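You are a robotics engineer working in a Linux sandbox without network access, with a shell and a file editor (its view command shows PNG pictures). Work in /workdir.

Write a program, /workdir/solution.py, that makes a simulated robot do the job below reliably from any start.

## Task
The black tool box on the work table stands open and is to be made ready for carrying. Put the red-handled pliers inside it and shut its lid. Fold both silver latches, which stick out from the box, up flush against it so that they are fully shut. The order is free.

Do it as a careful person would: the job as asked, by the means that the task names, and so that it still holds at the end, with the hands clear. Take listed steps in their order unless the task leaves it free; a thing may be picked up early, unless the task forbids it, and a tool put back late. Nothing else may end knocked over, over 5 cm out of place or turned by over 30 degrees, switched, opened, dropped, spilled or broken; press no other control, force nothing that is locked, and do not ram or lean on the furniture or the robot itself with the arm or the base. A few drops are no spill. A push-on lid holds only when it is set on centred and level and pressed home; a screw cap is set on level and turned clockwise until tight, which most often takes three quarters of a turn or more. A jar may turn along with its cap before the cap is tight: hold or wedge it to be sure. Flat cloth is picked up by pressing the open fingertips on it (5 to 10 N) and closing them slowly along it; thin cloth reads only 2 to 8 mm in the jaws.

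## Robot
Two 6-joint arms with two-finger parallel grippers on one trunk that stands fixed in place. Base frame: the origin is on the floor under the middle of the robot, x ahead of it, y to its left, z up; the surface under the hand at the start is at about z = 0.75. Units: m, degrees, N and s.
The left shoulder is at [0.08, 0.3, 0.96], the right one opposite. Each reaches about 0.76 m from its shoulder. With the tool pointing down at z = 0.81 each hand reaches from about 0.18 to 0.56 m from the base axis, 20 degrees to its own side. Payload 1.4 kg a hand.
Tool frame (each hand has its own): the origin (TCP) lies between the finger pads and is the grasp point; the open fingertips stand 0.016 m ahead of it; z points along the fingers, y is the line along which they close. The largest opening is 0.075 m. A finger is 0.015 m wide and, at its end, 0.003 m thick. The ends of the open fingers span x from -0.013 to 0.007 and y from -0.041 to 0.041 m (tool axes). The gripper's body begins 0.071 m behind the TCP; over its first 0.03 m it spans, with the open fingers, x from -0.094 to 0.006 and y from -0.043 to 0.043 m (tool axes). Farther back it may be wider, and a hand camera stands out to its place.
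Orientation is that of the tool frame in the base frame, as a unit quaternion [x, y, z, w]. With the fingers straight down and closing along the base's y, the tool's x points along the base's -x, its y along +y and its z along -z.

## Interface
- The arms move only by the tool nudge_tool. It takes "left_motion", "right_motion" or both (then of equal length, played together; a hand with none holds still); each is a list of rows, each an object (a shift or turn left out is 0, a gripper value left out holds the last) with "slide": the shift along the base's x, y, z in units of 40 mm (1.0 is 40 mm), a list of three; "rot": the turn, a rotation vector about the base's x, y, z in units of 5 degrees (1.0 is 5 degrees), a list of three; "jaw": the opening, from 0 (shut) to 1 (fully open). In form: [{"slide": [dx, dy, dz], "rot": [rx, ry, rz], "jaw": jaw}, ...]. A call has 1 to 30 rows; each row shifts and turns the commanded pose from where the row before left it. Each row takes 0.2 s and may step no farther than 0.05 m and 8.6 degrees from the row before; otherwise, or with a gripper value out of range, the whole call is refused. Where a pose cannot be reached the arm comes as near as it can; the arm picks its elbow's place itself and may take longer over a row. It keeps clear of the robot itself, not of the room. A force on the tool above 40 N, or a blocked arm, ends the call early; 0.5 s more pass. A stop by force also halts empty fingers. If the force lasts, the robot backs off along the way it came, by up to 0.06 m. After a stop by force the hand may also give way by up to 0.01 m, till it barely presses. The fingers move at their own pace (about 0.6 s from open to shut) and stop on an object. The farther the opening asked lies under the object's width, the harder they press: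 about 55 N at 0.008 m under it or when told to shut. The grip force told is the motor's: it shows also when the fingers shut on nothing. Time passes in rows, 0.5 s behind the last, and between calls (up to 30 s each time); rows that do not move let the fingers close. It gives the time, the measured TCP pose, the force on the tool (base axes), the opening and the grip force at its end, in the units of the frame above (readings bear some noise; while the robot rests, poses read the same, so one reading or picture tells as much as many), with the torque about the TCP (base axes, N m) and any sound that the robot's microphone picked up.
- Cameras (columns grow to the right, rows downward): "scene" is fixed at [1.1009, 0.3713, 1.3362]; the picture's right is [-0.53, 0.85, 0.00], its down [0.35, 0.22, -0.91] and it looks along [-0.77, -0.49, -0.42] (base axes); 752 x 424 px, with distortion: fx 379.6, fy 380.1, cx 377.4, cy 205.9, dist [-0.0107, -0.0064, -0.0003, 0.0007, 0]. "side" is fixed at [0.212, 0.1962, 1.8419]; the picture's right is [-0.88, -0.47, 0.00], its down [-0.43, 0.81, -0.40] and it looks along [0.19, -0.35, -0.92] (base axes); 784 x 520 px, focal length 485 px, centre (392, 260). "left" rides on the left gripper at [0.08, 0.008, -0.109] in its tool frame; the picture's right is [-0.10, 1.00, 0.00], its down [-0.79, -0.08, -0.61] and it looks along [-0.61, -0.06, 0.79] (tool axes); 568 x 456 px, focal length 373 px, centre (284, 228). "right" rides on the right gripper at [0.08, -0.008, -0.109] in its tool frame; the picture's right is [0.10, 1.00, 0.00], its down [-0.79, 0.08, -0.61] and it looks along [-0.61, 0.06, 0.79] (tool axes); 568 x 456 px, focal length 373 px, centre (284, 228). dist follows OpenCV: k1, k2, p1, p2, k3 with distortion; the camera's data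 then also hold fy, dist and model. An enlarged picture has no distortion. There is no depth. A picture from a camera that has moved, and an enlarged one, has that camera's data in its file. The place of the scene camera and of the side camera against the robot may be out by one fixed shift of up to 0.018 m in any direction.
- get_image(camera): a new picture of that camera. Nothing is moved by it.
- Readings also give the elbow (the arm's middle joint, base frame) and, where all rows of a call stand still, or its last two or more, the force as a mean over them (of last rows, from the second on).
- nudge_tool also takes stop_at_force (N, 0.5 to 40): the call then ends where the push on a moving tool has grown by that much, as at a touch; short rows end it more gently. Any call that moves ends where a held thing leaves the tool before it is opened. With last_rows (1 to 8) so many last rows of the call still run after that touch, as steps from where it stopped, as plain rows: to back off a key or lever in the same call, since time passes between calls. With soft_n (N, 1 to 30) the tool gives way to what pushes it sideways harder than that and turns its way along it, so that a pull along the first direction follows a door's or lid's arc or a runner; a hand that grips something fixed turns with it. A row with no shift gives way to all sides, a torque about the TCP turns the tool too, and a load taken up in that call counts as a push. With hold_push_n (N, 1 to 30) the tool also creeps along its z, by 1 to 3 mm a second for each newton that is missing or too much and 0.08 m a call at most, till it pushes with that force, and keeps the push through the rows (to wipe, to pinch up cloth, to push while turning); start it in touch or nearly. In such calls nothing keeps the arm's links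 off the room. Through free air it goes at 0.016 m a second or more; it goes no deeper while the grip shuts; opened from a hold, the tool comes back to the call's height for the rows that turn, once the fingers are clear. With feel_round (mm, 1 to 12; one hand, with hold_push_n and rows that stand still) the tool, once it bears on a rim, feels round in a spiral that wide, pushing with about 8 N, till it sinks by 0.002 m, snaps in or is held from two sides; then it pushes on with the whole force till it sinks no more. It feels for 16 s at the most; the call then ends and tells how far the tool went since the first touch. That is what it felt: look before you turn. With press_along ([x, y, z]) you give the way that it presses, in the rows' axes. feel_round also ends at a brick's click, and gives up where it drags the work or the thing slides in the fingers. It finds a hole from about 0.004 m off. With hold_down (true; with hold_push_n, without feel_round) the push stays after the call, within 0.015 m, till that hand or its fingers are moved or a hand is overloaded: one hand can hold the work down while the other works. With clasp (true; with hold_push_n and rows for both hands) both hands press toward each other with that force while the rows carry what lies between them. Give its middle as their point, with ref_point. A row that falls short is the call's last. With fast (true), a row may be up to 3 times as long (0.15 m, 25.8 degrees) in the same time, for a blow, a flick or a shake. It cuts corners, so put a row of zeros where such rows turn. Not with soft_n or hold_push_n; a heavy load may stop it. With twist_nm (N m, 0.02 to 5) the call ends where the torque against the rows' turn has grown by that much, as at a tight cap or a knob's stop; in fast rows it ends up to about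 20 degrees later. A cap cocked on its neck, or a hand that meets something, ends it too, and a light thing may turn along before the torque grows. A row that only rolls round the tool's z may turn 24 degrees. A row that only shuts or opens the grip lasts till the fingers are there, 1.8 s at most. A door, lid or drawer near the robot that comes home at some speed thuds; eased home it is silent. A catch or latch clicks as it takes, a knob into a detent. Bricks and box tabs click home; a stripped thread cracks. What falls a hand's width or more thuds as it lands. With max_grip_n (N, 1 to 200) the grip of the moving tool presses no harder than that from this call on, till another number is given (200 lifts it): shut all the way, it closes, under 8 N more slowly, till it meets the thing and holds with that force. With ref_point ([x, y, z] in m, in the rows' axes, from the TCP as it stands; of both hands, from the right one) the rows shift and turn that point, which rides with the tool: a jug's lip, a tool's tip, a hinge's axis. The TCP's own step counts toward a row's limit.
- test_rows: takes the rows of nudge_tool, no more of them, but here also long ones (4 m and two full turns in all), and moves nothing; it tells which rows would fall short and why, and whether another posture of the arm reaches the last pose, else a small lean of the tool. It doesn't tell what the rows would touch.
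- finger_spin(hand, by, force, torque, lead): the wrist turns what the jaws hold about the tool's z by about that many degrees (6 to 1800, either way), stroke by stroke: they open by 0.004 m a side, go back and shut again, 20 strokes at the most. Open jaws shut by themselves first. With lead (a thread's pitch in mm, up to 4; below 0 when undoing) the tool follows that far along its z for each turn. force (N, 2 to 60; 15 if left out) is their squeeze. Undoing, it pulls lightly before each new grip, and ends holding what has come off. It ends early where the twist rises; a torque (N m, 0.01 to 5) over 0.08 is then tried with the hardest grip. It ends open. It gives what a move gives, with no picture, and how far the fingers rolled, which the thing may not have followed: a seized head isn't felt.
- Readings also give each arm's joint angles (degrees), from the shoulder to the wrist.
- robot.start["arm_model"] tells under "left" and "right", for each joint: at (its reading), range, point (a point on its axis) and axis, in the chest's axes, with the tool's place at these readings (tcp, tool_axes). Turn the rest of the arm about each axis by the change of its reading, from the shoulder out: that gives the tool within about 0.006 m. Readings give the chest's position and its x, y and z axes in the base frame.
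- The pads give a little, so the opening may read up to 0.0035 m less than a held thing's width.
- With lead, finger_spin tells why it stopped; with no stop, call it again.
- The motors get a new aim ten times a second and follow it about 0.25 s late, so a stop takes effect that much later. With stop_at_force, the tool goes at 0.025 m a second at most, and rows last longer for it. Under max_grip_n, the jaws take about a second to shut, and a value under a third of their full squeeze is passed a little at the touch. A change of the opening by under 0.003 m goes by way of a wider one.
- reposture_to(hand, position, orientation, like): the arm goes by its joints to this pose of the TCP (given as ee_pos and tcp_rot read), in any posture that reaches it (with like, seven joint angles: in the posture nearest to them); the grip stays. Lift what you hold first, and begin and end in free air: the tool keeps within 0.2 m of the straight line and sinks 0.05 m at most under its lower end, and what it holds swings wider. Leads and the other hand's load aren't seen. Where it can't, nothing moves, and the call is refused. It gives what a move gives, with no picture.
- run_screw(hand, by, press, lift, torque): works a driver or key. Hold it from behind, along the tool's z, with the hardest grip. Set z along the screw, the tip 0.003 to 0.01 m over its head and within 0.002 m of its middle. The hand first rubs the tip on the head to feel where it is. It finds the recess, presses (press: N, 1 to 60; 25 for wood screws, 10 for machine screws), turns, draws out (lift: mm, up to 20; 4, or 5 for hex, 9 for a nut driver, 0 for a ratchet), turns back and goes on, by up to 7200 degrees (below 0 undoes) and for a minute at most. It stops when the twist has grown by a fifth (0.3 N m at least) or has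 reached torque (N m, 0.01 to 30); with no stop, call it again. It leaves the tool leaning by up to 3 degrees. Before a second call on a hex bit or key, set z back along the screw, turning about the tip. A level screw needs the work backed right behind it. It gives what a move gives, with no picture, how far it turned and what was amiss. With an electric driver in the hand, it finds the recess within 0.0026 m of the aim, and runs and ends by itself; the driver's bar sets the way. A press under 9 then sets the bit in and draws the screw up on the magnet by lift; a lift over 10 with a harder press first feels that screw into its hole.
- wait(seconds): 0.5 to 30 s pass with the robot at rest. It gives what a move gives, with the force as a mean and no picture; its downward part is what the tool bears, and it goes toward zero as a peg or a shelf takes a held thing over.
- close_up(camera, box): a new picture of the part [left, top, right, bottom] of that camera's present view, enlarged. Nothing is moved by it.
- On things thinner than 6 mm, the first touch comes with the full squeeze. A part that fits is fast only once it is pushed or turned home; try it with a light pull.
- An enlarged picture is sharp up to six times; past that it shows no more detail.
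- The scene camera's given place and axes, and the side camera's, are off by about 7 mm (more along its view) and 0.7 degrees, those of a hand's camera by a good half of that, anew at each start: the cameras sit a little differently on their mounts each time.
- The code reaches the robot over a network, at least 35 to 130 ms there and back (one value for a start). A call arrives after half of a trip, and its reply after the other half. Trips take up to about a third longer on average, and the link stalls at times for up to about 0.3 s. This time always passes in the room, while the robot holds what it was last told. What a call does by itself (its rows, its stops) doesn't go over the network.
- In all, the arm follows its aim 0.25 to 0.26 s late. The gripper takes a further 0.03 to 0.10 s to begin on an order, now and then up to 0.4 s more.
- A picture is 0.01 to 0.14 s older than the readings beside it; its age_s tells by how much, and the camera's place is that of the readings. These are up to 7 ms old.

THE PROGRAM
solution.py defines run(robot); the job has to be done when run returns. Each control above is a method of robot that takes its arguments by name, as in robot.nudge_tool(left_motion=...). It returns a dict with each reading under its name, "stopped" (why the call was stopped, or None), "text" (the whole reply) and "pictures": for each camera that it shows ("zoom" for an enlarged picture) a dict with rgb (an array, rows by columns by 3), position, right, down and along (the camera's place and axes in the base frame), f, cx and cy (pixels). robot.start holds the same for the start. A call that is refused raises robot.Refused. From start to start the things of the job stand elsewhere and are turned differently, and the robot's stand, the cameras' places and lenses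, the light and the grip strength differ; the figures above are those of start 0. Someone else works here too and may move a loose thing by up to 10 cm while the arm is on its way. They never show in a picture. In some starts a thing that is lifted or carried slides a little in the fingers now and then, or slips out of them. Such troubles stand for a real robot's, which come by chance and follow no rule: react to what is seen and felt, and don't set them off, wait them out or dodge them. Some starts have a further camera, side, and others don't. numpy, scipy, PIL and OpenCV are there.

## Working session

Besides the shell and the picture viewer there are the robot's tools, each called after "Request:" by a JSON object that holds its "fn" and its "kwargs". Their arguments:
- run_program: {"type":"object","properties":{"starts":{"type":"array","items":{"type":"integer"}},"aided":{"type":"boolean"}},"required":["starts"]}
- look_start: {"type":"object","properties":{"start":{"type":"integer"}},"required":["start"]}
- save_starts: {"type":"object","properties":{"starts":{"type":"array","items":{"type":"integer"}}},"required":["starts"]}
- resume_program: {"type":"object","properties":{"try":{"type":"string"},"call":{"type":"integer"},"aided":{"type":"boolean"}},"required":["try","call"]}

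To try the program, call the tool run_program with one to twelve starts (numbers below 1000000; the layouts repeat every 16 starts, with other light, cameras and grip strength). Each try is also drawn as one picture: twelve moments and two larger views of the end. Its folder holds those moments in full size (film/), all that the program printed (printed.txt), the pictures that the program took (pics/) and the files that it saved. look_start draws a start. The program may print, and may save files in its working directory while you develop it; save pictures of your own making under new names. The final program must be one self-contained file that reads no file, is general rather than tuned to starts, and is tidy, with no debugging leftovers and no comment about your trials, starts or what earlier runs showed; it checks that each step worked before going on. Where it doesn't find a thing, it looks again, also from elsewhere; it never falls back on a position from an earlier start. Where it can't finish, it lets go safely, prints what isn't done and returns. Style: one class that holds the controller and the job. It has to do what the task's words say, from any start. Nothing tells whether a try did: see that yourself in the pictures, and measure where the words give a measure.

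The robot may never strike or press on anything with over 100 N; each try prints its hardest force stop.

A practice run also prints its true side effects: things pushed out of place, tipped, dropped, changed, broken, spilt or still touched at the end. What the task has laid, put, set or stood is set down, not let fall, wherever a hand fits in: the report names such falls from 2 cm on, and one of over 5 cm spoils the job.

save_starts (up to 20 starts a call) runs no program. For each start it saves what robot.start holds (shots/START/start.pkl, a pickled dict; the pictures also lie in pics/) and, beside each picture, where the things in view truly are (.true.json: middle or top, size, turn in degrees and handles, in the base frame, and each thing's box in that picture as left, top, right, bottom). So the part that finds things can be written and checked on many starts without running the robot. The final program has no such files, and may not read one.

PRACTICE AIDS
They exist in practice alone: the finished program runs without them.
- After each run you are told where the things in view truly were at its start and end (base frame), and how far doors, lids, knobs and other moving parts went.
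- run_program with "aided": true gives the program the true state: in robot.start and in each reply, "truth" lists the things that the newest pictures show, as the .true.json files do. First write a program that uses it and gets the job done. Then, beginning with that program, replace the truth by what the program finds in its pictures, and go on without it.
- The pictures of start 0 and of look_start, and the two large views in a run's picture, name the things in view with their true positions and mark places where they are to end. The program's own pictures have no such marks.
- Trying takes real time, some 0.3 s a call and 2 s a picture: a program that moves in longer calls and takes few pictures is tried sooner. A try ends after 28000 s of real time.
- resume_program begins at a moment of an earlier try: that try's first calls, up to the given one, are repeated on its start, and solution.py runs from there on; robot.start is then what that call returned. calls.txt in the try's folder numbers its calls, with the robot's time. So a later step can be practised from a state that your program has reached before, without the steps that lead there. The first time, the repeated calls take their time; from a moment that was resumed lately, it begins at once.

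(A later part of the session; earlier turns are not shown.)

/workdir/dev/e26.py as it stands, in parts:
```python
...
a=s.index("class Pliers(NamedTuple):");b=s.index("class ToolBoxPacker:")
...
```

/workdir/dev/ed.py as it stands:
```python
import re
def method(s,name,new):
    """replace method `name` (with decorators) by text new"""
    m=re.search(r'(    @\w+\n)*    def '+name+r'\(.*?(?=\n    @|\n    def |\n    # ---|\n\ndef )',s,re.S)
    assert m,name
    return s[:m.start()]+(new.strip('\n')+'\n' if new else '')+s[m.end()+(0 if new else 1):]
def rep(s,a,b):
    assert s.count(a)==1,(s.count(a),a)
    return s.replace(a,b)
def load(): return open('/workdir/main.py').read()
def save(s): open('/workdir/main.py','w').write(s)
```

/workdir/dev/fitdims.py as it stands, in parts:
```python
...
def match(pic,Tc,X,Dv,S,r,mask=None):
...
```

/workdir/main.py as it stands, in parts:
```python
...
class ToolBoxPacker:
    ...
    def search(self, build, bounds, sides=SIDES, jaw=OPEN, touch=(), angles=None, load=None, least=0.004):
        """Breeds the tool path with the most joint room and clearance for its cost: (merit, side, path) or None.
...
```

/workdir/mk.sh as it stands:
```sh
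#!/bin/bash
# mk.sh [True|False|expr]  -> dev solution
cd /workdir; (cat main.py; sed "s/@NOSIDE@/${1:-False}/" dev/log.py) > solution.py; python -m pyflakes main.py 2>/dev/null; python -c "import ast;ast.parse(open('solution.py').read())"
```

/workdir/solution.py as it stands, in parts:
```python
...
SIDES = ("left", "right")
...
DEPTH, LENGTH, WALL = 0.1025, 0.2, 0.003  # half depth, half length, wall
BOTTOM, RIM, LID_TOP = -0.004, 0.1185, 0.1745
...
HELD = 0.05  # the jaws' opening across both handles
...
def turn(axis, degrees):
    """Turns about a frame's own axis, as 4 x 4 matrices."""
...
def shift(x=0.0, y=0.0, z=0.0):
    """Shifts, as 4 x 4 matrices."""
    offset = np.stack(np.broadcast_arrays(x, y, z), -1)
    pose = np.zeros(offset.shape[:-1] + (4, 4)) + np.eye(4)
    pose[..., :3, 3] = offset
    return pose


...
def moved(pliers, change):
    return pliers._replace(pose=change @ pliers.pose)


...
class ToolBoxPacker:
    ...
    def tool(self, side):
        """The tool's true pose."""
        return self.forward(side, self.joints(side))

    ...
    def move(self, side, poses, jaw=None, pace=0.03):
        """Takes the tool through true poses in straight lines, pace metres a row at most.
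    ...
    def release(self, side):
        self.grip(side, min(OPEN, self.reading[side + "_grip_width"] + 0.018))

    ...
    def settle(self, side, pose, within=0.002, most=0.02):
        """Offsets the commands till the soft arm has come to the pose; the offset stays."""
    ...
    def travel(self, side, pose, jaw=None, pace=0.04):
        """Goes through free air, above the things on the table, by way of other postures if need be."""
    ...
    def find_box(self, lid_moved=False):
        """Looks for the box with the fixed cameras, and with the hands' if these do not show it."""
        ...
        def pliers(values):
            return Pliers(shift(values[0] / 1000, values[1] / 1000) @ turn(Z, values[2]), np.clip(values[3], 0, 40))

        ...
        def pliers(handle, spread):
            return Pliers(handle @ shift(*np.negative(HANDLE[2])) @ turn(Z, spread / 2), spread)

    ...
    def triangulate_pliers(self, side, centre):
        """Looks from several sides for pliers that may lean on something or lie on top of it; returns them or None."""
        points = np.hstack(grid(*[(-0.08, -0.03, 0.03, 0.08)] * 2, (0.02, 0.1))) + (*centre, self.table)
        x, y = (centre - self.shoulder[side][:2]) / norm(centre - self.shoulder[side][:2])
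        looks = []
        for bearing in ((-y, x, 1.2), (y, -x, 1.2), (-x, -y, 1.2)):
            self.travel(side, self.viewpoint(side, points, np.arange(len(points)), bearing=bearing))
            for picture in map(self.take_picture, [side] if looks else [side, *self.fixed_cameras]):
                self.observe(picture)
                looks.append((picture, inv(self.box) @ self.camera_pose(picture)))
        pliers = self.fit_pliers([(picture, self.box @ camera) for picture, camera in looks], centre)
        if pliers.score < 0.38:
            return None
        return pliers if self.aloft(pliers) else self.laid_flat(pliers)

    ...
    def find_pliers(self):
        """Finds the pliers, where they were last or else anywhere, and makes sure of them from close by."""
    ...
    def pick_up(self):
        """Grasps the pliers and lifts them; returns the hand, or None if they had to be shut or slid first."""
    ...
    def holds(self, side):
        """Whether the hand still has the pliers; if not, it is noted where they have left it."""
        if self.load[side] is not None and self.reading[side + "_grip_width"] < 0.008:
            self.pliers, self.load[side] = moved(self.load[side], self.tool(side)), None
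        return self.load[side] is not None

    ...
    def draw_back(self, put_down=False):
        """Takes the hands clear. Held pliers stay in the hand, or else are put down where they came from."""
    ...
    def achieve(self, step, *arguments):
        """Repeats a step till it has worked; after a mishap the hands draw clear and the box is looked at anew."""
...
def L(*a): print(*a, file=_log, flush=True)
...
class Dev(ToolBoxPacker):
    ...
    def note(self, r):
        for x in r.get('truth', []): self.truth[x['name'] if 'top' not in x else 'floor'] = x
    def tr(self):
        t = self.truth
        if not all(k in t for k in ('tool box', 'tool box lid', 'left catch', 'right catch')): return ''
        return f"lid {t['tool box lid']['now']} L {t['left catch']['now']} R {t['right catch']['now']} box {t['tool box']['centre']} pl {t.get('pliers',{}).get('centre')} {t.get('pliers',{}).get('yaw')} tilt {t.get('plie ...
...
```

Request:
{"fn": "resume_program", "kwargs": {"try": "036_start707077", "call": 45, "aided": true}}

```text
start 707077: the program ran to its end; ended at 323 s after 75 calls; force stops 0; side effects: pliers was dropped, not set down; pliers was let fall 16 cm into its place; picture: runs/040_start707077/film.png
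truly, at the start (base frame, m): pliers middle [0.298, -0.154, 0.758], turned 14.0 degrees; tool box top [0.622, 0.07, 0.76], turned -135.0 degrees; tool box lid middle [0.742, -0.059, 0.975], turned to 105.0 degrees (shut 0.0, open 105.0); left catch middle [0.607, 0.236, 0.841], turned to 100.0 degrees (shut 0.0, open 100.0); right catch middle [0.452, 0.081, 0.835], turned to 100.0 degrees (shut 0.0, open 100.0); screw middle [0.537, -0.221, 0.821], turned -135.0 degrees; chair seat middle [0.538, -0.492, 0.79], turned -135.0 degrees; tool box middle [0.621, 0.069, 0.82], turned -135.0 degrees; screw middle [0.713, -0.192, 0.769], turned 156.0 degrees; washer middle [0.731, -0.283, 0.751], turned -135.0 degrees; screw middle [0.732, -0.197, 0.771], turned -19.0 degrees; screw middle [0.74, -0.206, 0.77], turned -131.0 degrees; screw middle [0.753, -0.229, 0.766], turned -109.0 degrees; screw middle [0.757, -0.247, 0.766], turned -138.0 degrees; screw middle [0.744, -0.181, 0.767], turned 75.0 degrees; screw middle [0.749, -0.2, 0.771], turned -158.0 degrees
truly, at the end (base frame, m): tool box lid middle [0.615, 0.073, 0.921], turned to -0.0 degrees (shut 0.0, open 105.0); left catch middle [0.613, 0.231, 0.872], turned to 0.1 degrees (shut 0.0, open 100.0); right catch middle [0.458, 0.074, 0.869], turned to 0.0 degrees (shut 0.0, open 100.0); flat screwdriver middle [0.336, -0.679, 0.764], turned -39.0 degrees; chair seat middle [0.538, -0.492, 0.79], turned -135.0 degrees; tension knob middle [0.159, -0.78, 0.846], turned to 720.0 degrees (shut 0.0, open 2160.0); gas lift column middle [0.221, -0.834, 1.078], slid to 0.1 (shut 0.0, open 0.1); screw middle [0.537, -0.221, 0.821], turned -135.0 degrees; screw middle [0.622, -0.316, 0.821], turned -135.0 degrees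; rocking housing middle [0.201, -0.816, 0.809], turned to -0.0 degrees (shut 0.0, open 12.0)
truly, parts that move: tool box lid turns from 0 (shut) to 105 (open) degrees: 105 at the start, -0 to 105 on the way, -0 at the end; left catch turns from 0 (shut) to 100 (open) degrees: 100 at the start, 0.1 to 100 on the way, 0.1 at the end; right catch turns from 0 (shut) to 100 (open) degrees: 100 at the start, 0 to 100 on the way, 0 at the end; tension knob turns from 0 (shut) to 2160 (open) degrees: 720 at the start, 720 to 720 on the way, 720 at the end; gas lift column slides from 0 (shut) to 100 (open) mm: 100 at the start, 100 to 100 on the way, 100 at the end; rocking housing turns from 0 (shut) to 12 (open) degrees: -0 at the start, -0 to -0 on the way, -0 at the end
Trying again: left hand: stopped in row 11 (left hand): the held thing left the tool; the commanded pose is now the measured one.
Done: the pliers are in the box, and its lid and both latches are shut.
```

```bash
cd /workdir; cp dev/main_v32.py solution.py; grep -v "observe\|picture #\|travel\|settle" runs/040_start707077/log.txt | sed 's/lid 105.0 L 100.0 R 100.0 box \[[^]]*\]//' | cut -c1-330 | head -40; sed -n 36,50p runs/040_start707077/calls.txt; cat runs/036_start707077/printed.txt | head -5
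```

```text
find_box []
draw_back []
  back_off ['left']
  back_off ['right']
  l t129.8 n9 tip [-0.518  0.064  0.229] err [ 5. -1.  9.] [ 1.2 -0.5  0.1] trim [0. 0. 0.] F [3.9, 2.1, 0.7] T [-0.01, -0.02, -0.08] w 0.0472   | 
find_box []
stow_pliers []
  set_down ['left']
    find_box []
    search (2.22, 'left', [[-36.0, 44.0, 44.0, 59.0, -6.0, 103.0], [-35.0, 66.0, 49.0, 47.0, -3.0, 103.0]])
      l t145.2 n30 tip [-0.156  0.074  0.244] err [-17. 214.   8.] [-15.3  11.   44.6] trim [0. 0. 0.] F [-9.4, 2.6, -7.6] T [-0.02, -0.04, 0.09] w 0.0472   |  pl [0.562, 0.221, 1.015] 93.0 tilt 11
      l t148.2 n12 tip [ 0.001 -0.068  0.238] err [-3.  5. -1.] [-1.5  3.  -0.8] trim [0. 0. 0.] F [-7.7, 5.6, -6.4] T [-0.1, 0.03, 0.02] w 0.0472   |  pl [0.577, 0.006, 1.003] 47.0 tilt 19
      l t150.4 n2 tip [-0.002 -0.067  0.228] err [ -2.   3. -13.] [-0.2  4.2 -0.9] trim [-1.  4.  1.] F [11.6, -8.6, 2.0] T [0.06, 0.09, 0.06] w 0.0472   |  pl [0.571, 0.017, 0.992] 45.0 tilt 20
      l t151.4 n2 tip [ 0.004 -0.068  0.252] err [-2.  5.  3.] [-1.4  2.4 -1.1] trim [ 2. -2. 10.] F [-8.8, 6.8, -5.9] T [-0.04, -0.14, 0.01] w 0.0472   |  pl [0.576, 0.014, 1.019] 46.0 tilt 22
      l t152.3 n2 tip [ 0.003 -0.069  0.239] err [-3.  7. -1.] [-0.8  3.1 -1.2] trim [ 2. -4. -0.] F [2.6, -0.8, 1.0] T [0.07, 0.05, -0.01] w 0.0472   |  pl [0.575, 0.014, 1.004] 46.0 tilt 21
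    l t155.0 n22 tip [ 0.01  -0.071  0.158] err [ -8.   2. 137.] [-4.  -3.7 -0.9] trim [0. 0. 0.] F [2.2, -0.9, -0.1] T [-0.02, -0.06, 0.0] w 0.0 stopped in row 11 (left hand): the held thing left the tool; the commanded pose is now the measured one ['heard: thud'] |  pl [0.597, 0.002, 0.766] 78.0 tilt 3
    !! left hand: stopped in row 11 (left hand): the held thing left the tool; the commanded pose is now the measured one
  !! left hand: stopped in row 11 (left hand): the held thing left the tool; the commanded pose is now the measured one
draw_back []
  l t157.0 n4 tip [ 0.01  -0.072  0.157] err [-0. -0. -0.] [ 0.  -0.  -0.1] trim [0. 0. 0.] F [-0.8, -0.5, -0.1] T [-0.02, 0.01, 0.0] w 0.0179   |  pl [0.597, 0.002, 0.766] 78.0 tilt 3
  back_off ['left']
    l t163.6 n30 tip [-0.398  0.11   0.222] err [124. -38.  -2.] [ 10.4   2.  -48.4] trim [0. 0. 0.] F [5.1, 0.5, 2.5] T [0.03, -0.04, -0.02] w 0.0179   |  pl [0.597, 0.002, 0.766] 78.0 tilt 3
    l t166.5 n12 tip [-0.515  0.055  0.229] err [2. 4. 3.] [ 0.5 -0.1 -0.5] trim [0. 0. 0.] F [3.2, 0.5, 1.7] T [0.09, -0.02, -0.03] w 0.0179   |  pl [0.597, 0.002, 0.766] 78.0 tilt 3
    restate_aim ['left']
  back_off ['right']
find_box []
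  angle lid 105.0
  angle lid 105.0
  lidangle 105.0
stow_pliers []
  find_pliers []
    inspect_pliers ['left']
      triangulate_pliers ['left']
          l t180.1 n30 tip [-0.166 -0.033  0.361] err [-3.  2. -2.] [-0.3  0.5  0.2] trim [0. 0. 0.] F [-2.0, 2.4, -3.4] T [-0.09, 0.01, -0.02] w 0.0179   |  pl [0.597, 0.002, 0.766] 78.0 tilt 3
          l t190.8 n24 tip [-0.016 -0.18   0.209] err [1. 2. 4.] [ 0.  -0.6  0.2] trim [0. 0. 0.] F [2.4, -2.5, 2.1] T [0.12, 0.04, 0.06] w 0.0179   |  pl [0.597, 0.002, 0.766] 78.0 tilt 3
          l t197.3 n24 tip [-0.125 -0.033  0.287] err [ 0. -3. -4.] [-0.4  0.7 -0.1] trim [0. 0. 0.] F [3.9, -2.7, 2.4] T [-0.05, 0.11, -0.01] w 0.0179   |  pl [0.597, 0.002, 0.766] 78.0 tilt 3
        fit3d score 0.81 at [ 0.59  -0.003  0.773] x [0.217 0.976 0.018] z [-0.092  0.002  0.996] spread 0 eyes [[0.4, 0.25, 1.22], [0.45, -0.09, 1.95], [0.96, 0.69, 1.27], [0.36, -0.02, 1.06], [0.43, 0.22, 1.14]] truth {'name': 'pliers', 'centre': [0.597, 0.002, 0.766], 'size': [0.173, 0.04, 0.016], 'yaw': 78.0, 'tilt': 3, 'foo
shut_lid []
  search (2.15, 'right', [[-10.0, 21.0, 113.0, -47.0, -56.0, 17.0], [38.0, 16.0, 161.0, -74.0, -8.0, -89.0]])
  aim_at_box ['right']
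36 90.4 s nudge_tool
37 91.2 s nudge_tool
38 91.2 s get_image
39 94.7 s nudge_tool
40 102.5 s nudge_tool
41 102.5 s get_image
42 102.6 s get_image
43 115.4 s nudge_tool
44 116.7 s nudge_tool
45 123.3 s nudge_tool
46 123.4 s get_image
47 123.5 s get_image
48 129.8 s nudge_tool
49 129.8 s get_image
50 129.9 s get_image
Trying again: left hand: stopped in row 20 (left hand): the held thing left the tool; the commanded pose is now the measured one.
Trying again: the pliers are no longer where they were.
Trying again: the pliers are no longer where they were.
Trying again: the pliers are no longer where they were.
Trying again: the pliers were not found.
```

View /workdir/runs/040_start707077/film.png

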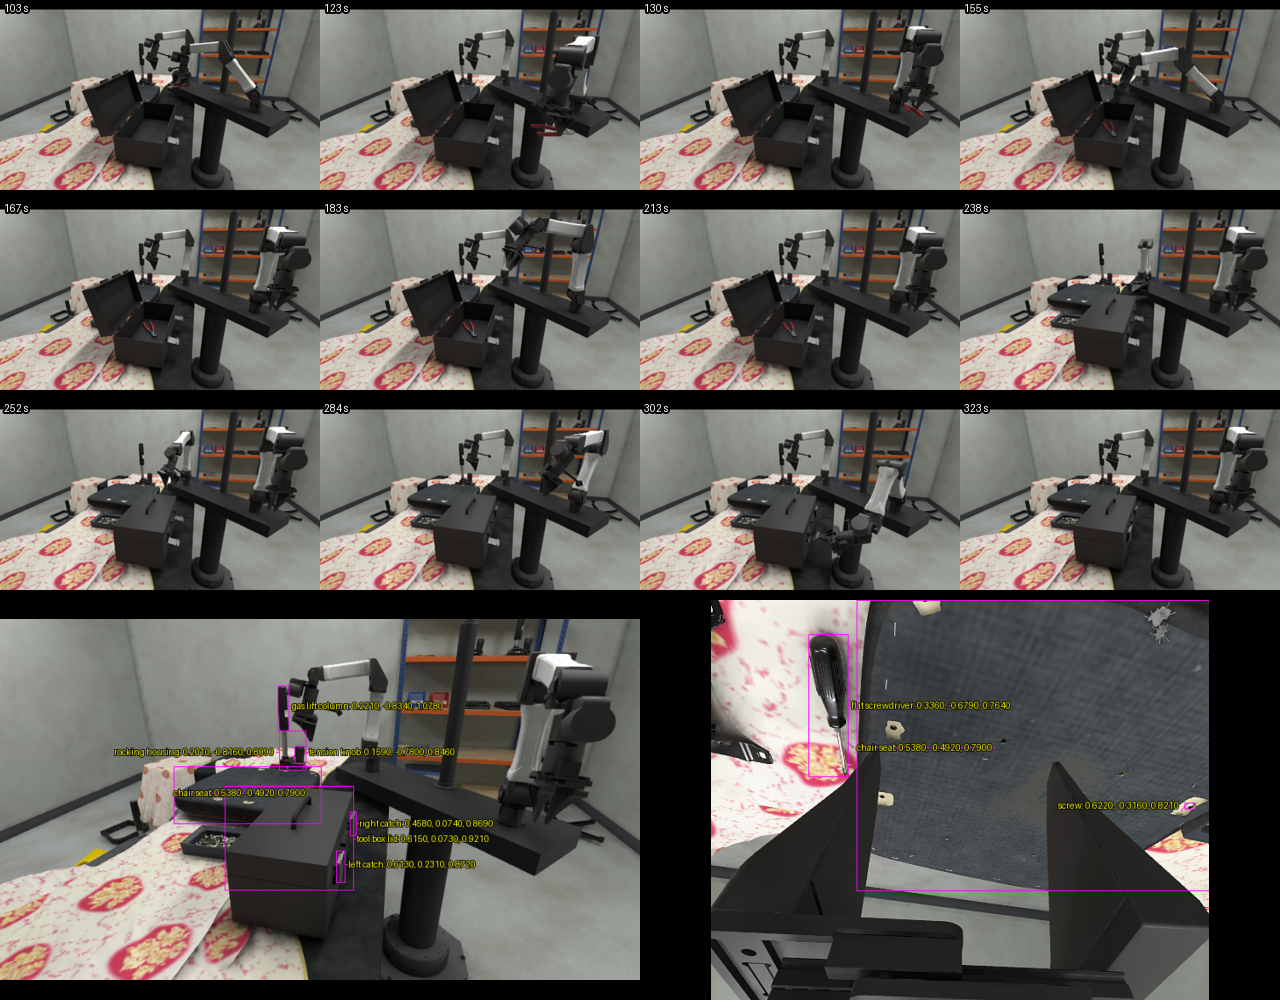

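```bash
cd /workdir; ls runs/036_start707077/pics/*.png | head -22 | xargs -n1 basename | tr '\n' ' '; echo; ls runs/039_start707077/pics/*.png | xargs -n1 basename | head -30| tr '\n' ' '; echo; ls runs/040_start707077/pics/*.png | xargs -n1 basename | head -30 | tr '\n' ' '; sed -n 1,42p runs/036_start707077/calls.txt | tr '\n' ';'; ls runs/036_start707077
```

```text
000_left.png 000_right.png 000_scene.png 000_side.png 006_side.png 007_scene.png 008_side.png 011_right.png 015_left.png 018_left.png 028_left.png 046_left.png 051_side.png 052_scene.png 060_side.png 061_scene.png 064_right.png 066_right.png 069_side.png 070_scene.png 072_right.png 075_right.png 
058_side.png 059_scene.png 063_side.png 064_scene.png 065_side.png 066_scene.png 070_left.png 096_left.png 100_right.png 109_side.png 110_scene.png 113_right.png 114_side.png 115_scene.png 119_left.png 132_left.png 133_side.png 134_scene.png 136_left.png 150_left.png 151_side.png 153_scene.png 
061_side.png 062_scene.png 064_side.png 065_scene.png 066_side.png 067_scene.png 071_left.png 082_side.png 083_scene.png 086_left.png 087_side.png 088_scene.png 090_left.png 093_left.png 097_right.png 106_side.png 107_scene.png 109_right.png 110_side.png 112_scene.png 116_left.png 126_left.png 127_side.png 128_scene.png 130_left.png 143_left.png 144_side.png 145_scene.png 1 1.4 s nudge_tool;2 3.8 s nudge_tool;3 5.2 s nudge_tool;4 7.5 s nudge_tool;5 7.6 s get_image;6 7.7 s get_image;7 12.4 s get_image;8 18.6 s nudge_tool;9 18.6 s get_image;10 52.3 s nudge_tool;11 57.0 s nudge_tool;12 57.1 s get_image;13 61.5 s nudge_tool;14 61.5 s get_image;15 72.0 s nudge_tool;16 73.8 s nudge_tool;17 75.0 s nudge_tool;18 75.7 s nudge_tool;19 76.5 s nudge_tool;20 77.3 s nudge_tool;21 78.0 s nudge_tool;22 78.1 s get_image;23 80.2 s nudge_tool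;24 81.0 s nudge_tool;25 81.7 s nudge_tool;26 82.5 s nudge_tool;27 83.5 s nudge_tool;28 84.2 s nudge_tool;29 85.0 s nudge_tool;30 85.8 s nudge_tool;31 86.6 s nudge_tool;32 87.3 s nudge_tool;33 88.1 s nudge_tool;34 88.9 s nudge_tool;35 89.7 s nudge_tool;36 90.4 s nudge_tool;37 91.2 s nudge_tool;38 91.2 s get_image;39 94.7 s nudge_tool;40 102.5 s nudge_tool;41 102.5 s get_image;42 102.6 s get_image;calls.txt
film
film.png
pics
printed.txt
solution.py
```

```bash
cd /workdir; python - <<'E'
import cv2,numpy as np
t=[]
for d,n in (('036_start707077','018_left'),('036_start707077','028_left'),('036_start707077','046_left'),('039_start707077','070_left'),('040_start707077','071_left'),('036_start1023','115_left')):
        im=cv2.imread(f'runs/{d}/pics/{n}.png'); im=(255*(im/255.)**0.75).astype(np.uint8); im=cv2.resize(im,(520,418))
        cv2.putText(im,d+' '+n,(4,16),0,0.55,(0,255,255),2); t.append(im)
cv2.imwrite('v/a.jpg',np.vstack([np.hstack(t[:3]),np.hstack(t[3:])]))
E
```

```text
(no output)
```

View /workdir/v/a.jpg

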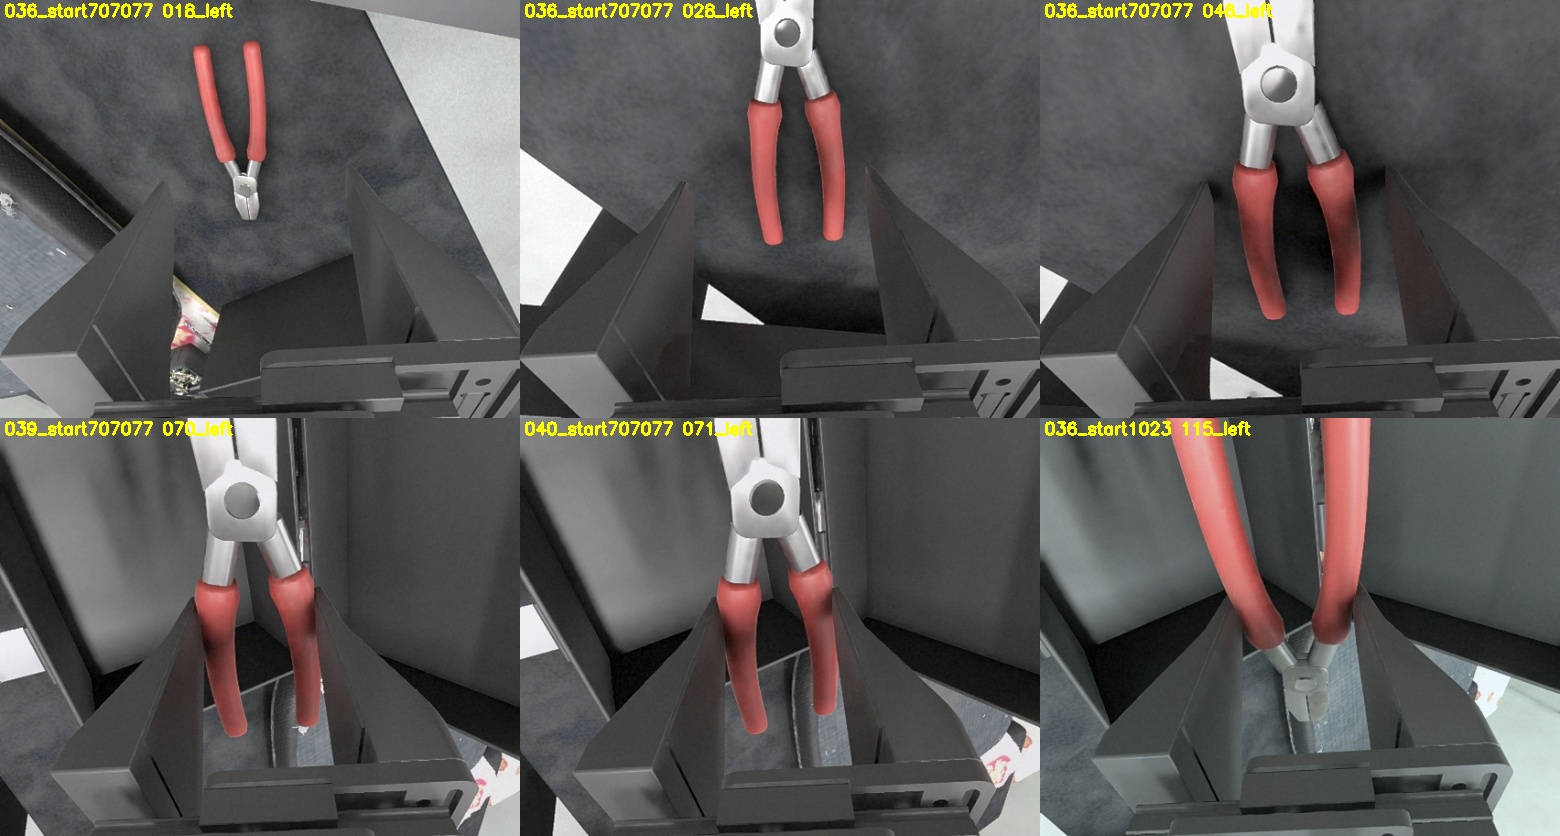

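```bash
cd /workdir; cat > dev/t55.py <<'E'
import re,glob,sys
for f in sorted(glob.glob('/workdir/runs/0[23]*_start*/log.txt')):
    carry=None;out=[]
    for l in open(f):
        s=l.strip()
        if s.startswith('plan_lifting'): carry=[]
        if carry is None: continue
        m=re.match(r'[lr] t([\d.]+) n(\d+) tip \[([^\]]*)\].* w ([\d.]+)(.*)',s)
        if m:
            t=re.search(r'tilt (\d+)',s); z=float(m[3].split()[2])
            carry.append((float(m[1]),float(m[4]),int(t[1]) if t else -1,z,'left the tool' in m[5]))
            if carry[-1][1]<0.01: out.append(('DROP',carry));carry=None
        if s.startswith(('let_go','tug')):
            if s.startswith('let_go'): out.append(('ok',carry))
            carry=None
    for k,c in out:
        w=[x[1] for x in c if x[1]>0.01]
        if k=='DROP' or (w and max(w)-min(w)>0.0004):
            print(f.split('/')[-2],k,' '.join(f'{x[1]*1000:.1f}/{x[2]}@{x[3]*100:.0f}' for x in c))
    n=globals().get('n',0)+len(out)
print(n)
E
python dev/t55.py | cut -c1-220
```

```text
033_start282 DROP 0.0/1@10
033_start282 DROP 0.0/1@12
033_start282 DROP 0.0/1@7
033_start284 ok 48.8/13@18 48.8/47@23 48.4/49@24 48.4/49@24 48.4/49@24 48.4/49@24 48.4/42@3
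033_start297 DROP 49.1/6@19 49.1/29@23 49.1/29@24 49.1/29@24 49.1/29@24 0.0/3@8
034_start300 DROP 0.0/1@18
034_start300 DROP 0.0/1@18
034_start300 DROP 48.3/10@18 48.3/46@25 48.3/39@23 48.3/39@23 48.3/39@24 48.3/39@24 48.3/39@23 0.0/1@7
25
```

```bash
cd /workdir; grep -h "left the tool" runs/*/log.txt | grep -v '!!' | wc -l; for f in runs/*/log.txt; do grep "left the tool" $f | grep -v '!!' | sed -E 's/err .*(stopped in row [0-9]+).*(\[.heard[^]]*\])?.*\|.*pl/\1 pl/' | sed "s#^ *#$(basename $(dirname $f)) #" | cut -c1-170; done; echo; cat runs/034_start300/printed.txt runs/033_start297/printed.txt | cut -c1-200; grep -B3 -A12 "left the tool" runs/034_start300/log.txt | tail -22 | sed 's/lid 105.0 L 100.0 R 100.0 box \[[^]]*\]//' | cut -c1-260
```

```text
17
011_start6 r t62.2 n18 tip [-0.122 -0.413  0.137] stopped in row 15 pl [0.47, -0.269, 0.758] 112.0 tilt 1
019_start213 l t95.9 n18 tip [-0.112 -0.361  0.083] stopped in row 10 pl [0.295, -0.134, 0.758] 13.0 tilt 1
019_start213 r t203.4 n21 tip [-0.126 -0.367  0.072] stopped in row 13 pl [0.277, -0.116, 0.758] -24.0 tilt 1
025_start226 r t94.6 n19 tip [ 0.017 -0.298  0.153] stopped in row 16 pl [0.378, -0.152, 0.758] -130.0 tilt 1
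026_start233 r t222.4 n22 tip [0.033 0.01  0.086] stopped in row 19 pl [0.651, 0.032, 0.768] -129.0 tilt 1
027_start242 r t100.1 n18 tip [-0.039 -0.357  0.098] stopped in row 12 pl [0.327, -0.162, 0.758] -129.0 tilt 1
028_start244 l t103.3 n18 tip [-0.177 -0.35   0.083] stopped in row 10 pl [0.282, -0.108, 0.758] -174.0 tilt 1
030_start267 l t97.8 n26 tip [-0.149 -0.302  0.133] stopped in row 22 pl [0.279, -0.037, 0.758] -2.0 tilt 1
032_start267 l t93.1 n22 tip [-0.082 -0.323  0.085] stopped in row 14 pl [0.264, -0.099, 0.758] 2.0 tilt 1
033_start282 l t91.8 n21 tip [-0.102 -0.305  0.095] stopped in row 13 pl [0.291, -0.105, 0.758] -103.0 tilt 1
033_start282 l t155.1 n21 tip [-0.111 -0.303  0.115] stopped in row 15 pl [0.286, -0.1, 0.758] -102.0 tilt 1
033_start282 l t214.6 n21 tip [-0.12  -0.3    0.073] stopped in row 12 pl [0.281, -0.092, 0.758] -101.0 tilt 1
033_start297 l t240.4 n22 tip [ 0.017 -0.026  0.08 ] stopped in row 19 pl [0.621, 0.02, 0.767] 24.0 tilt 3
034_start300 r t85.6 n21 tip [-0.059 -0.375  0.183] stopped in row 21 pl [0.533, -0.239, 0.758] 94.0 tilt 1
034_start300 r t141.9 n21 tip [-0.06  -0.378  0.183] stopped in row 21 pl [0.537, -0.243, 0.758] 98.0 tilt 1
034_start300 r t233.4 n22 tip [ 0.032 -0.047  0.071] stopped in row 21 pl [0.634, 0.084, 0.766] -76.0 tilt 1
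040_start707077 l t155.0 n22 tip [ 0.01  -0.071  0.158] stopped in row 11 pl [0.597, 0.002, 0.766] 78.0 tilt 3

Trying again: right hand: stopped in row 21 (right hand): the held thing left the tool; the commanded pose is now the measured one.
Trying again: right hand: stopped in row 21 (right hand): the held thing left the tool; the commanded pose is now the measured one.
Trying again: right hand: stopped in row 21 (right hand): the held thing left the tool; the commanded pose is now the measured one.
Done: the pliers are in the box, and its lid and both latches are shut.
t 422.2 cpu 140
Trying again: something lies too close beside the pliers.
Trying again: left hand: stopped in row 19 (left hand): the held thing left the tool; the commanded pose is now the measured one.
Trying again: the right hand's camera does not find the box.
Trying again: no hand can get at the lid.
Trying again: no hand can get at the lid.
Trying again: no hand can get at the lid.
Trying again: no hand can get at the lid.
Trying again: no hand can get at the lid.
Trying again: no hand can get at the lid.
Trying again: no hand can get at the lid.
Trying again: no hand can get at the lid.
Trying again: no hand can get at the lid.
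Trying again: no hand can get at the lid.
Trying again: no hand can get at the lid.
Trying again: no hand can get at the lid.
Trying again: no hand can get at the lid.
Not done: the lid is not shut; the right latch is not shut; the left latch is not shut.
t 325.9 cpu 338
  angle lid 105.0
  observe scene False q 0.89 n [442. 758.  39.  28.] ang [  0.  105.  100.   97.8] box [0.581 0.144 0.768] [ 1.8 -0.   1.1] 
  angle lid 105.0
--
      r t227.1 n1 tip [ 0.011 -0.064  0.235] err [ -2.  -4. -19.] [-2.6  1.9 -0.2] trim [11.  8. 15.] F [-4.6, -2.8, -4.7] T [0.0, -0.14, -0.02] w 0.0483   |  pl [0.598, 0.063, 0.99] -77.0 tilt 39
      r t227.9 n1 tip [ 0.011 -0.064  0.235] err [ -1.  -4. -21.] [-2.6  1.9 -0.2] trim [ 9.  7. 16.] F [0.0, -0.1, -2.3] T [-0.05, -0.08, 0.0] w 0.0483   |  pl [0.598, 0.063, 0.989] -77.0 tilt 39
      r t228.7 n1 tip [ 0.01  -0.064  0.232] err [ -2.  -4. -25.] [-2.7  2.5 -0.1] trim [ 8.  7. 17.] F [-8.0, -4.0, -4.2] T [0.0, -0.14, 0.03] w 0.0483   |  pl [0.596, 0.062, 0.987] -77.0 tilt 39
    r t233.4 n22 tip [ 0.032 -0.047  0.071] err [-1. -3. 26.] [-0.1  0.4 -0.1] trim [0. 0. 0.] F [8.7, 4.8, -1.5] T [0.03, -0.02, 0.03] w 0.0 stopped in row 21 (right hand): the held thing left the tool; the commanded pose is now the measured one ['heard: thud
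    !! right hand: stopped in row 21 (right hand): the held thing left the tool; the commanded pose is now the measured one
  !! right hand: stopped in row 21 (right hand): the held thing left the tool; the commanded pose is now the measured one
draw_back []
  back_off ['left']
  r t235.4 n4 tip [ 0.032 -0.047  0.07 ] err [ 0. -0. -1.] [ 0. -0.  0.] trim [0. 0. 0.] F [-0.7, -0.5, 0.8] T [0.0, -0.01, 0.01] w 0.0179   |  pl [0.634, 0.084, 0.766] -76.0 tilt 1
  back_off ['right']
    r t236.8 n4 tip [ 0.011 -0.024  0.09 ] err [ 2. -1. -3.] [ 0.3 -0.2  0.2] trim [0. 0. 0.] F [10.6, 5.9, -1.5] T [0.03, -0.02, 0.02] w 0.0179   |  pl [0.634, 0.084, 0.766] -76.0 tilt 1
    r t238.2 n4 tip [-0.009 -0.039  0.118] err [-0.  1. -4.] [-0.2  0.1 -0. ] trim [0. 0. 0.] F [12.4, 7.3, 0.1] T [-0.04, 0.09, -0.01] w 0.0179   |  pl [0.634, 0.084, 0.766] -76.0 tilt 1
  travel ['right']
    r t243.0 n21 tip [-0.302 -0.593  0.256] err [ 5. -1.  7.] [ 0.6 -0.8  0.3] trim [0. 0. 0.] F [2.7, -1.0, 1.8] T [-0.03, -0.07, -0.03] w 0.0179   |  pl [0.634, 0.084, 0.766] -76.0 tilt 1
    restate_aim ['right']
find_box []
  picture #23 scene
  angle lid 105.0
```

```bash
cd /workdir; cat > dev/t55.py <<'E'
import re,glob,sys
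n=0
for f in sorted(glob.glob('/workdir/runs/*_start*/log.txt')):
    carry=None;out=[];armed=False
    for l in open(f):
        s=l.strip()
        if s.startswith(('seize','pick_up')): armed=True;carry=None
        if s.startswith('tug'): armed=False;carry=None
        m=re.match(r'[lr] t([\d.]+) n(\d+) tip \[([^\]]*)\].* w ([\d.]+)(.*)',s)
        if m:
            w=float(m[4]);z=float(m[3].split()[2])
            if armed and carry is None and 0.04<w<0.056 and z<0.02: carry=[];side=s[0];armed=False
            if carry is not None and s[0]==side:
                t=re.search(r'tilt (\d+)',s)
                if w>0.06: out.append(('ok',carry));carry=None;continue
                carry.append((float(m[1]),w,int(t[1]) if t else -1,z))
                if w<0.01: out.append(('DROP',carry));carry=None
        if s.startswith('let_go') and carry: out.append(('ok',carry));carry=None
    for k,c in out:
        w=[x[1] for x in c if x[1]>0.01]
        if (w and max(w)-min(w)>0.0003):
            print(f.split('/')[-2],k,' '.join(f'{x[1]*1000:.1f}/{x[2]}@{x[3]*100:.0f}' for x in c[:12]))
    n+=len(out)
print(n)
E
python dev/t55.py | cut -c1-200; grep -o "w 0.04.*" runs/039_start707077/log.txt | sed 's/lid.*pl//' | head -8
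```

```text
012_start12 ok 50.9/1@0 50.2/3@18 50.2/53@23 50.2/54@24 50.2/53@24 50.2/53@24 50.2/52@24 50.2/35@3
012_start8 ok 51.7/1@0 51.7/3@19 51.3/71@33 51.3/69@22 51.3/69@22 51.3/69@22 51.3/69@22 51.3/69@22 51.1/35@4
013_start104 ok 48.9/1@1 48.9/3@19 48.6/35@23 48.6/37@25 48.6/34@23 48.6/35@24 48.6/35@24 48.6/34@3
015_start108 ok 49.9/1@1 49.9/2@19 49.9/55@23 48.8/58@25 48.8/56@23 48.8/56@24 48.8/56@24 48.0/37@4
020_start216 ok 51.9/1@0 51.9/3@19 51.2/45@23 51.2/45@25 51.2/38@4
024_start221 ok 50.5/1@-0 50.2/1@19 50.5/39@23 50.5/39@24 50.5/39@24 50.5/21@3
025_start224 ok 49.2/1@-0 49.2/2@19 48.9/17@22 48.9/18@23 48.9/1@2
026_start234 ok 49.0/1@0 49.0/3@20 49.0/10@22 49.0/10@23 48.3/2@2
027_start226 ok 50.6/1@0 50.6/2@18 50.3/40@26 50.3/19@22 50.3/18@22 50.3/20@24 50.3/20@24 50.3/20@23 50.3/7@2
027_start237 ok 51.7/1@1 51.7/2@19 49.6/55@30 49.6/19@23 49.6/19@23 49.6/20@24 49.6/20@24 49.6/7@2
027_start242 ok 51.9/1@0 49.7/9@18 49.7/9@22 49.7/52@28 49.7/28@23 49.7/26@22 49.7/27@24 49.7/27@24 49.7/15@2
029_start254 ok 50.6/1@0 50.6/1@19 50.2/22@23 50.2/22@23 50.2/9@2
030_start259 ok 49.8/1@0 49.8/2@19 49.4/30@23 49.4/31@24 49.4/31@24 49.4/20@3
030_start263 ok 50.8/1@-0 50.5/18@3 50.2/20@6 50.2/18@9 50.2/17@12 50.2/15@14 50.2/15@16 50.2/15@16 50.0/62@45 50.0/33@24 50.0/33@25 50.0/33@25
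030_start268 ok 51.0/1@0 51.0/2@18 51.0/45@22 51.0/47@25 50.4/37@3
032_start263 ok 47.8/1@0 47.2/43@20 47.2/39@23 47.2/39@24 47.2/40@23 47.2/40@23 47.2/40@23 47.2/43@5
033_start280 ok 48.9/1@0 48.9/3@19 48.5/51@22 48.5/53@24 48.5/31@3
033_start284 ok 49.2/1@-0 48.8/13@18 48.8/47@23 48.4/49@24 48.4/49@24 48.4/49@24 48.4/49@24 48.4/42@3
033_start295 ok 47.7/1@1 47.7/11@19 47.4/8@23 47.4/8@23 47.4/7@23 47.4/7@23 47.4/7@23 47.4/3@4
034_start301 ok 52.5/1@1 52.1/2@19 52.1/52@28 52.1/20@22 52.1/19@24 52.1/19@24 52.1/19@24 52.1/6@2
138
w 0.0488   | 
w 0.0488   | 
w 0.0488   |  [0.545, 0.281, 1.015] 110.0 tilt 18
w 0.0488   |  [0.587, 0.021, 1.005] 49.0 tilt 27
w 0.0488   |  [0.581, 0.026, 0.998] 48.0 tilt 28
w 0.0488   |  [0.584, 0.024, 1.027] 48.0 tilt 31
w 0.0488   |  [0.583, 0.025, 1.006] 48.0 tilt 29
w 0.0488   |  [0.584, 0.024, 1.014] 48.0 tilt 30
```

```bash
cd /workdir/dev; python - <<'E'
from ed import *
s=load(); s=rep(s,"if pliers.score < 0.38:","if pliers.score < 0.44:"); save(s)
E
cat > prop.py <<'E'

def prop(j):
    j.achieve(j.get_ready)
    j.achieve(lambda: any(map(j.holds, SIDES)) or (j.find_pliers(), j.pick_up()) and any(map(j.holds, SIDES)))
    side = next(s for s in SIDES if j.holds(s)); load = j.load[side]; j.find_box()
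    rng = np.random.default_rng(int(np.sum(j.robot.start['pictures']['scene']['rgb'])) % 2**31)
    h = np.array([0.15, 0.11, 0.07, 0.035, 0.004])
    for kind in list(rng.permutation(['end', 'end', 'front', 'front', 'corner'])):
        def build(along, tilt, skew, flip, sx, sy):
            ends = np.where((flip > 0)[..., None, None], shift(0.125), shift(0.04) @ turn(Z, 180))
            if kind == 'corner':
                pose = j.box @ shift(-DEPTH + 0.04, -LENGTH + 0.04, RIM + 0.012) @ turn(Z, -45 + 180 * (flip > 0) + skew / 2) @ shift(0.047)
            else:
                wall = shift(0.07 * along, -LENGTH) @ turn(Z, 90) if kind == 'end' else shift(-DEPTH, 0.05 * along)
                n = np.minimum(0.165, (RIM + 0.004) / np.sin(np.radians(tilt)))
                pose = j.box @ wall @ shift(-0.018) @ turn(Z, skew) @ shift(-n * np.cos(np.radians(tilt)), 0, 0.002) @ turn(Y, -tilt) @ ends
            return shift(sx * h, sy * h, h) @ pose @ inv(load.pose), 0.3 * np.hypot(sx, sy) + 0.03 * abs(tilt - 62) + 0.02 * abs(skew)
        plan = j.search(build, ((-1, 1), (55, 68), (-15, 15), (-1, 1), (-0.6, 0.6), (-0.6, 0.6)), (side,), HELD + 0.012, ('table', 'body', 'floor'), load=load, least=0.0)
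        if plan: break
    print('PROP', kind, plan and round(plan[0], 1)); L('PROP', kind)
    path = plan[2]
    j.travel(side, path[0], pace=0.025); j.settle(side, path[0], within=0.004); j.move(side, path[1:], pace=0.008); j.settle(side, path[-1], within=0.003, most=0.025)
    j.pliers, j.load[side] = moved(load, j.tool(side)), None
    j.release(side); j.move(side, shift(*(-0.04 * j.tool(side)[:3, Z])) @ j.tool(side), pace=0.01); j.draw_back()
    j.find_box(); print('PROPPED', j.tr()); L('PROPPED', j.tr())
def run(robot):
    if int(np.sum(robot.start['pictures']['left']['rgb'])) % 2: robot.start['pictures'].pop('side', None)
    j = Dev(robot); j.note(robot.start)
    try:
        prop(j)
        ok = j.achieve(j.stow_pliers); j.draw_back(put_down=True); print('stowed', ok, j.tr(), j.fixed_cameras)
    except Exception: L(traceback.format_exc()); print(traceback.format_exc()[-600:])
    pickle.dump(({k: v for k, v in robot.start.items()}, j.shots), open('shots.pkl', 'wb'))
    print('t', j.reading['time_s'], 'cpu', round(time.process_time()))
E
cd ..; ./mk.sh; cat dev/prop.py >> solution.py; python -c "import ast;ast.parse(open('solution.py').read())"
```

```text
(no output)
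```

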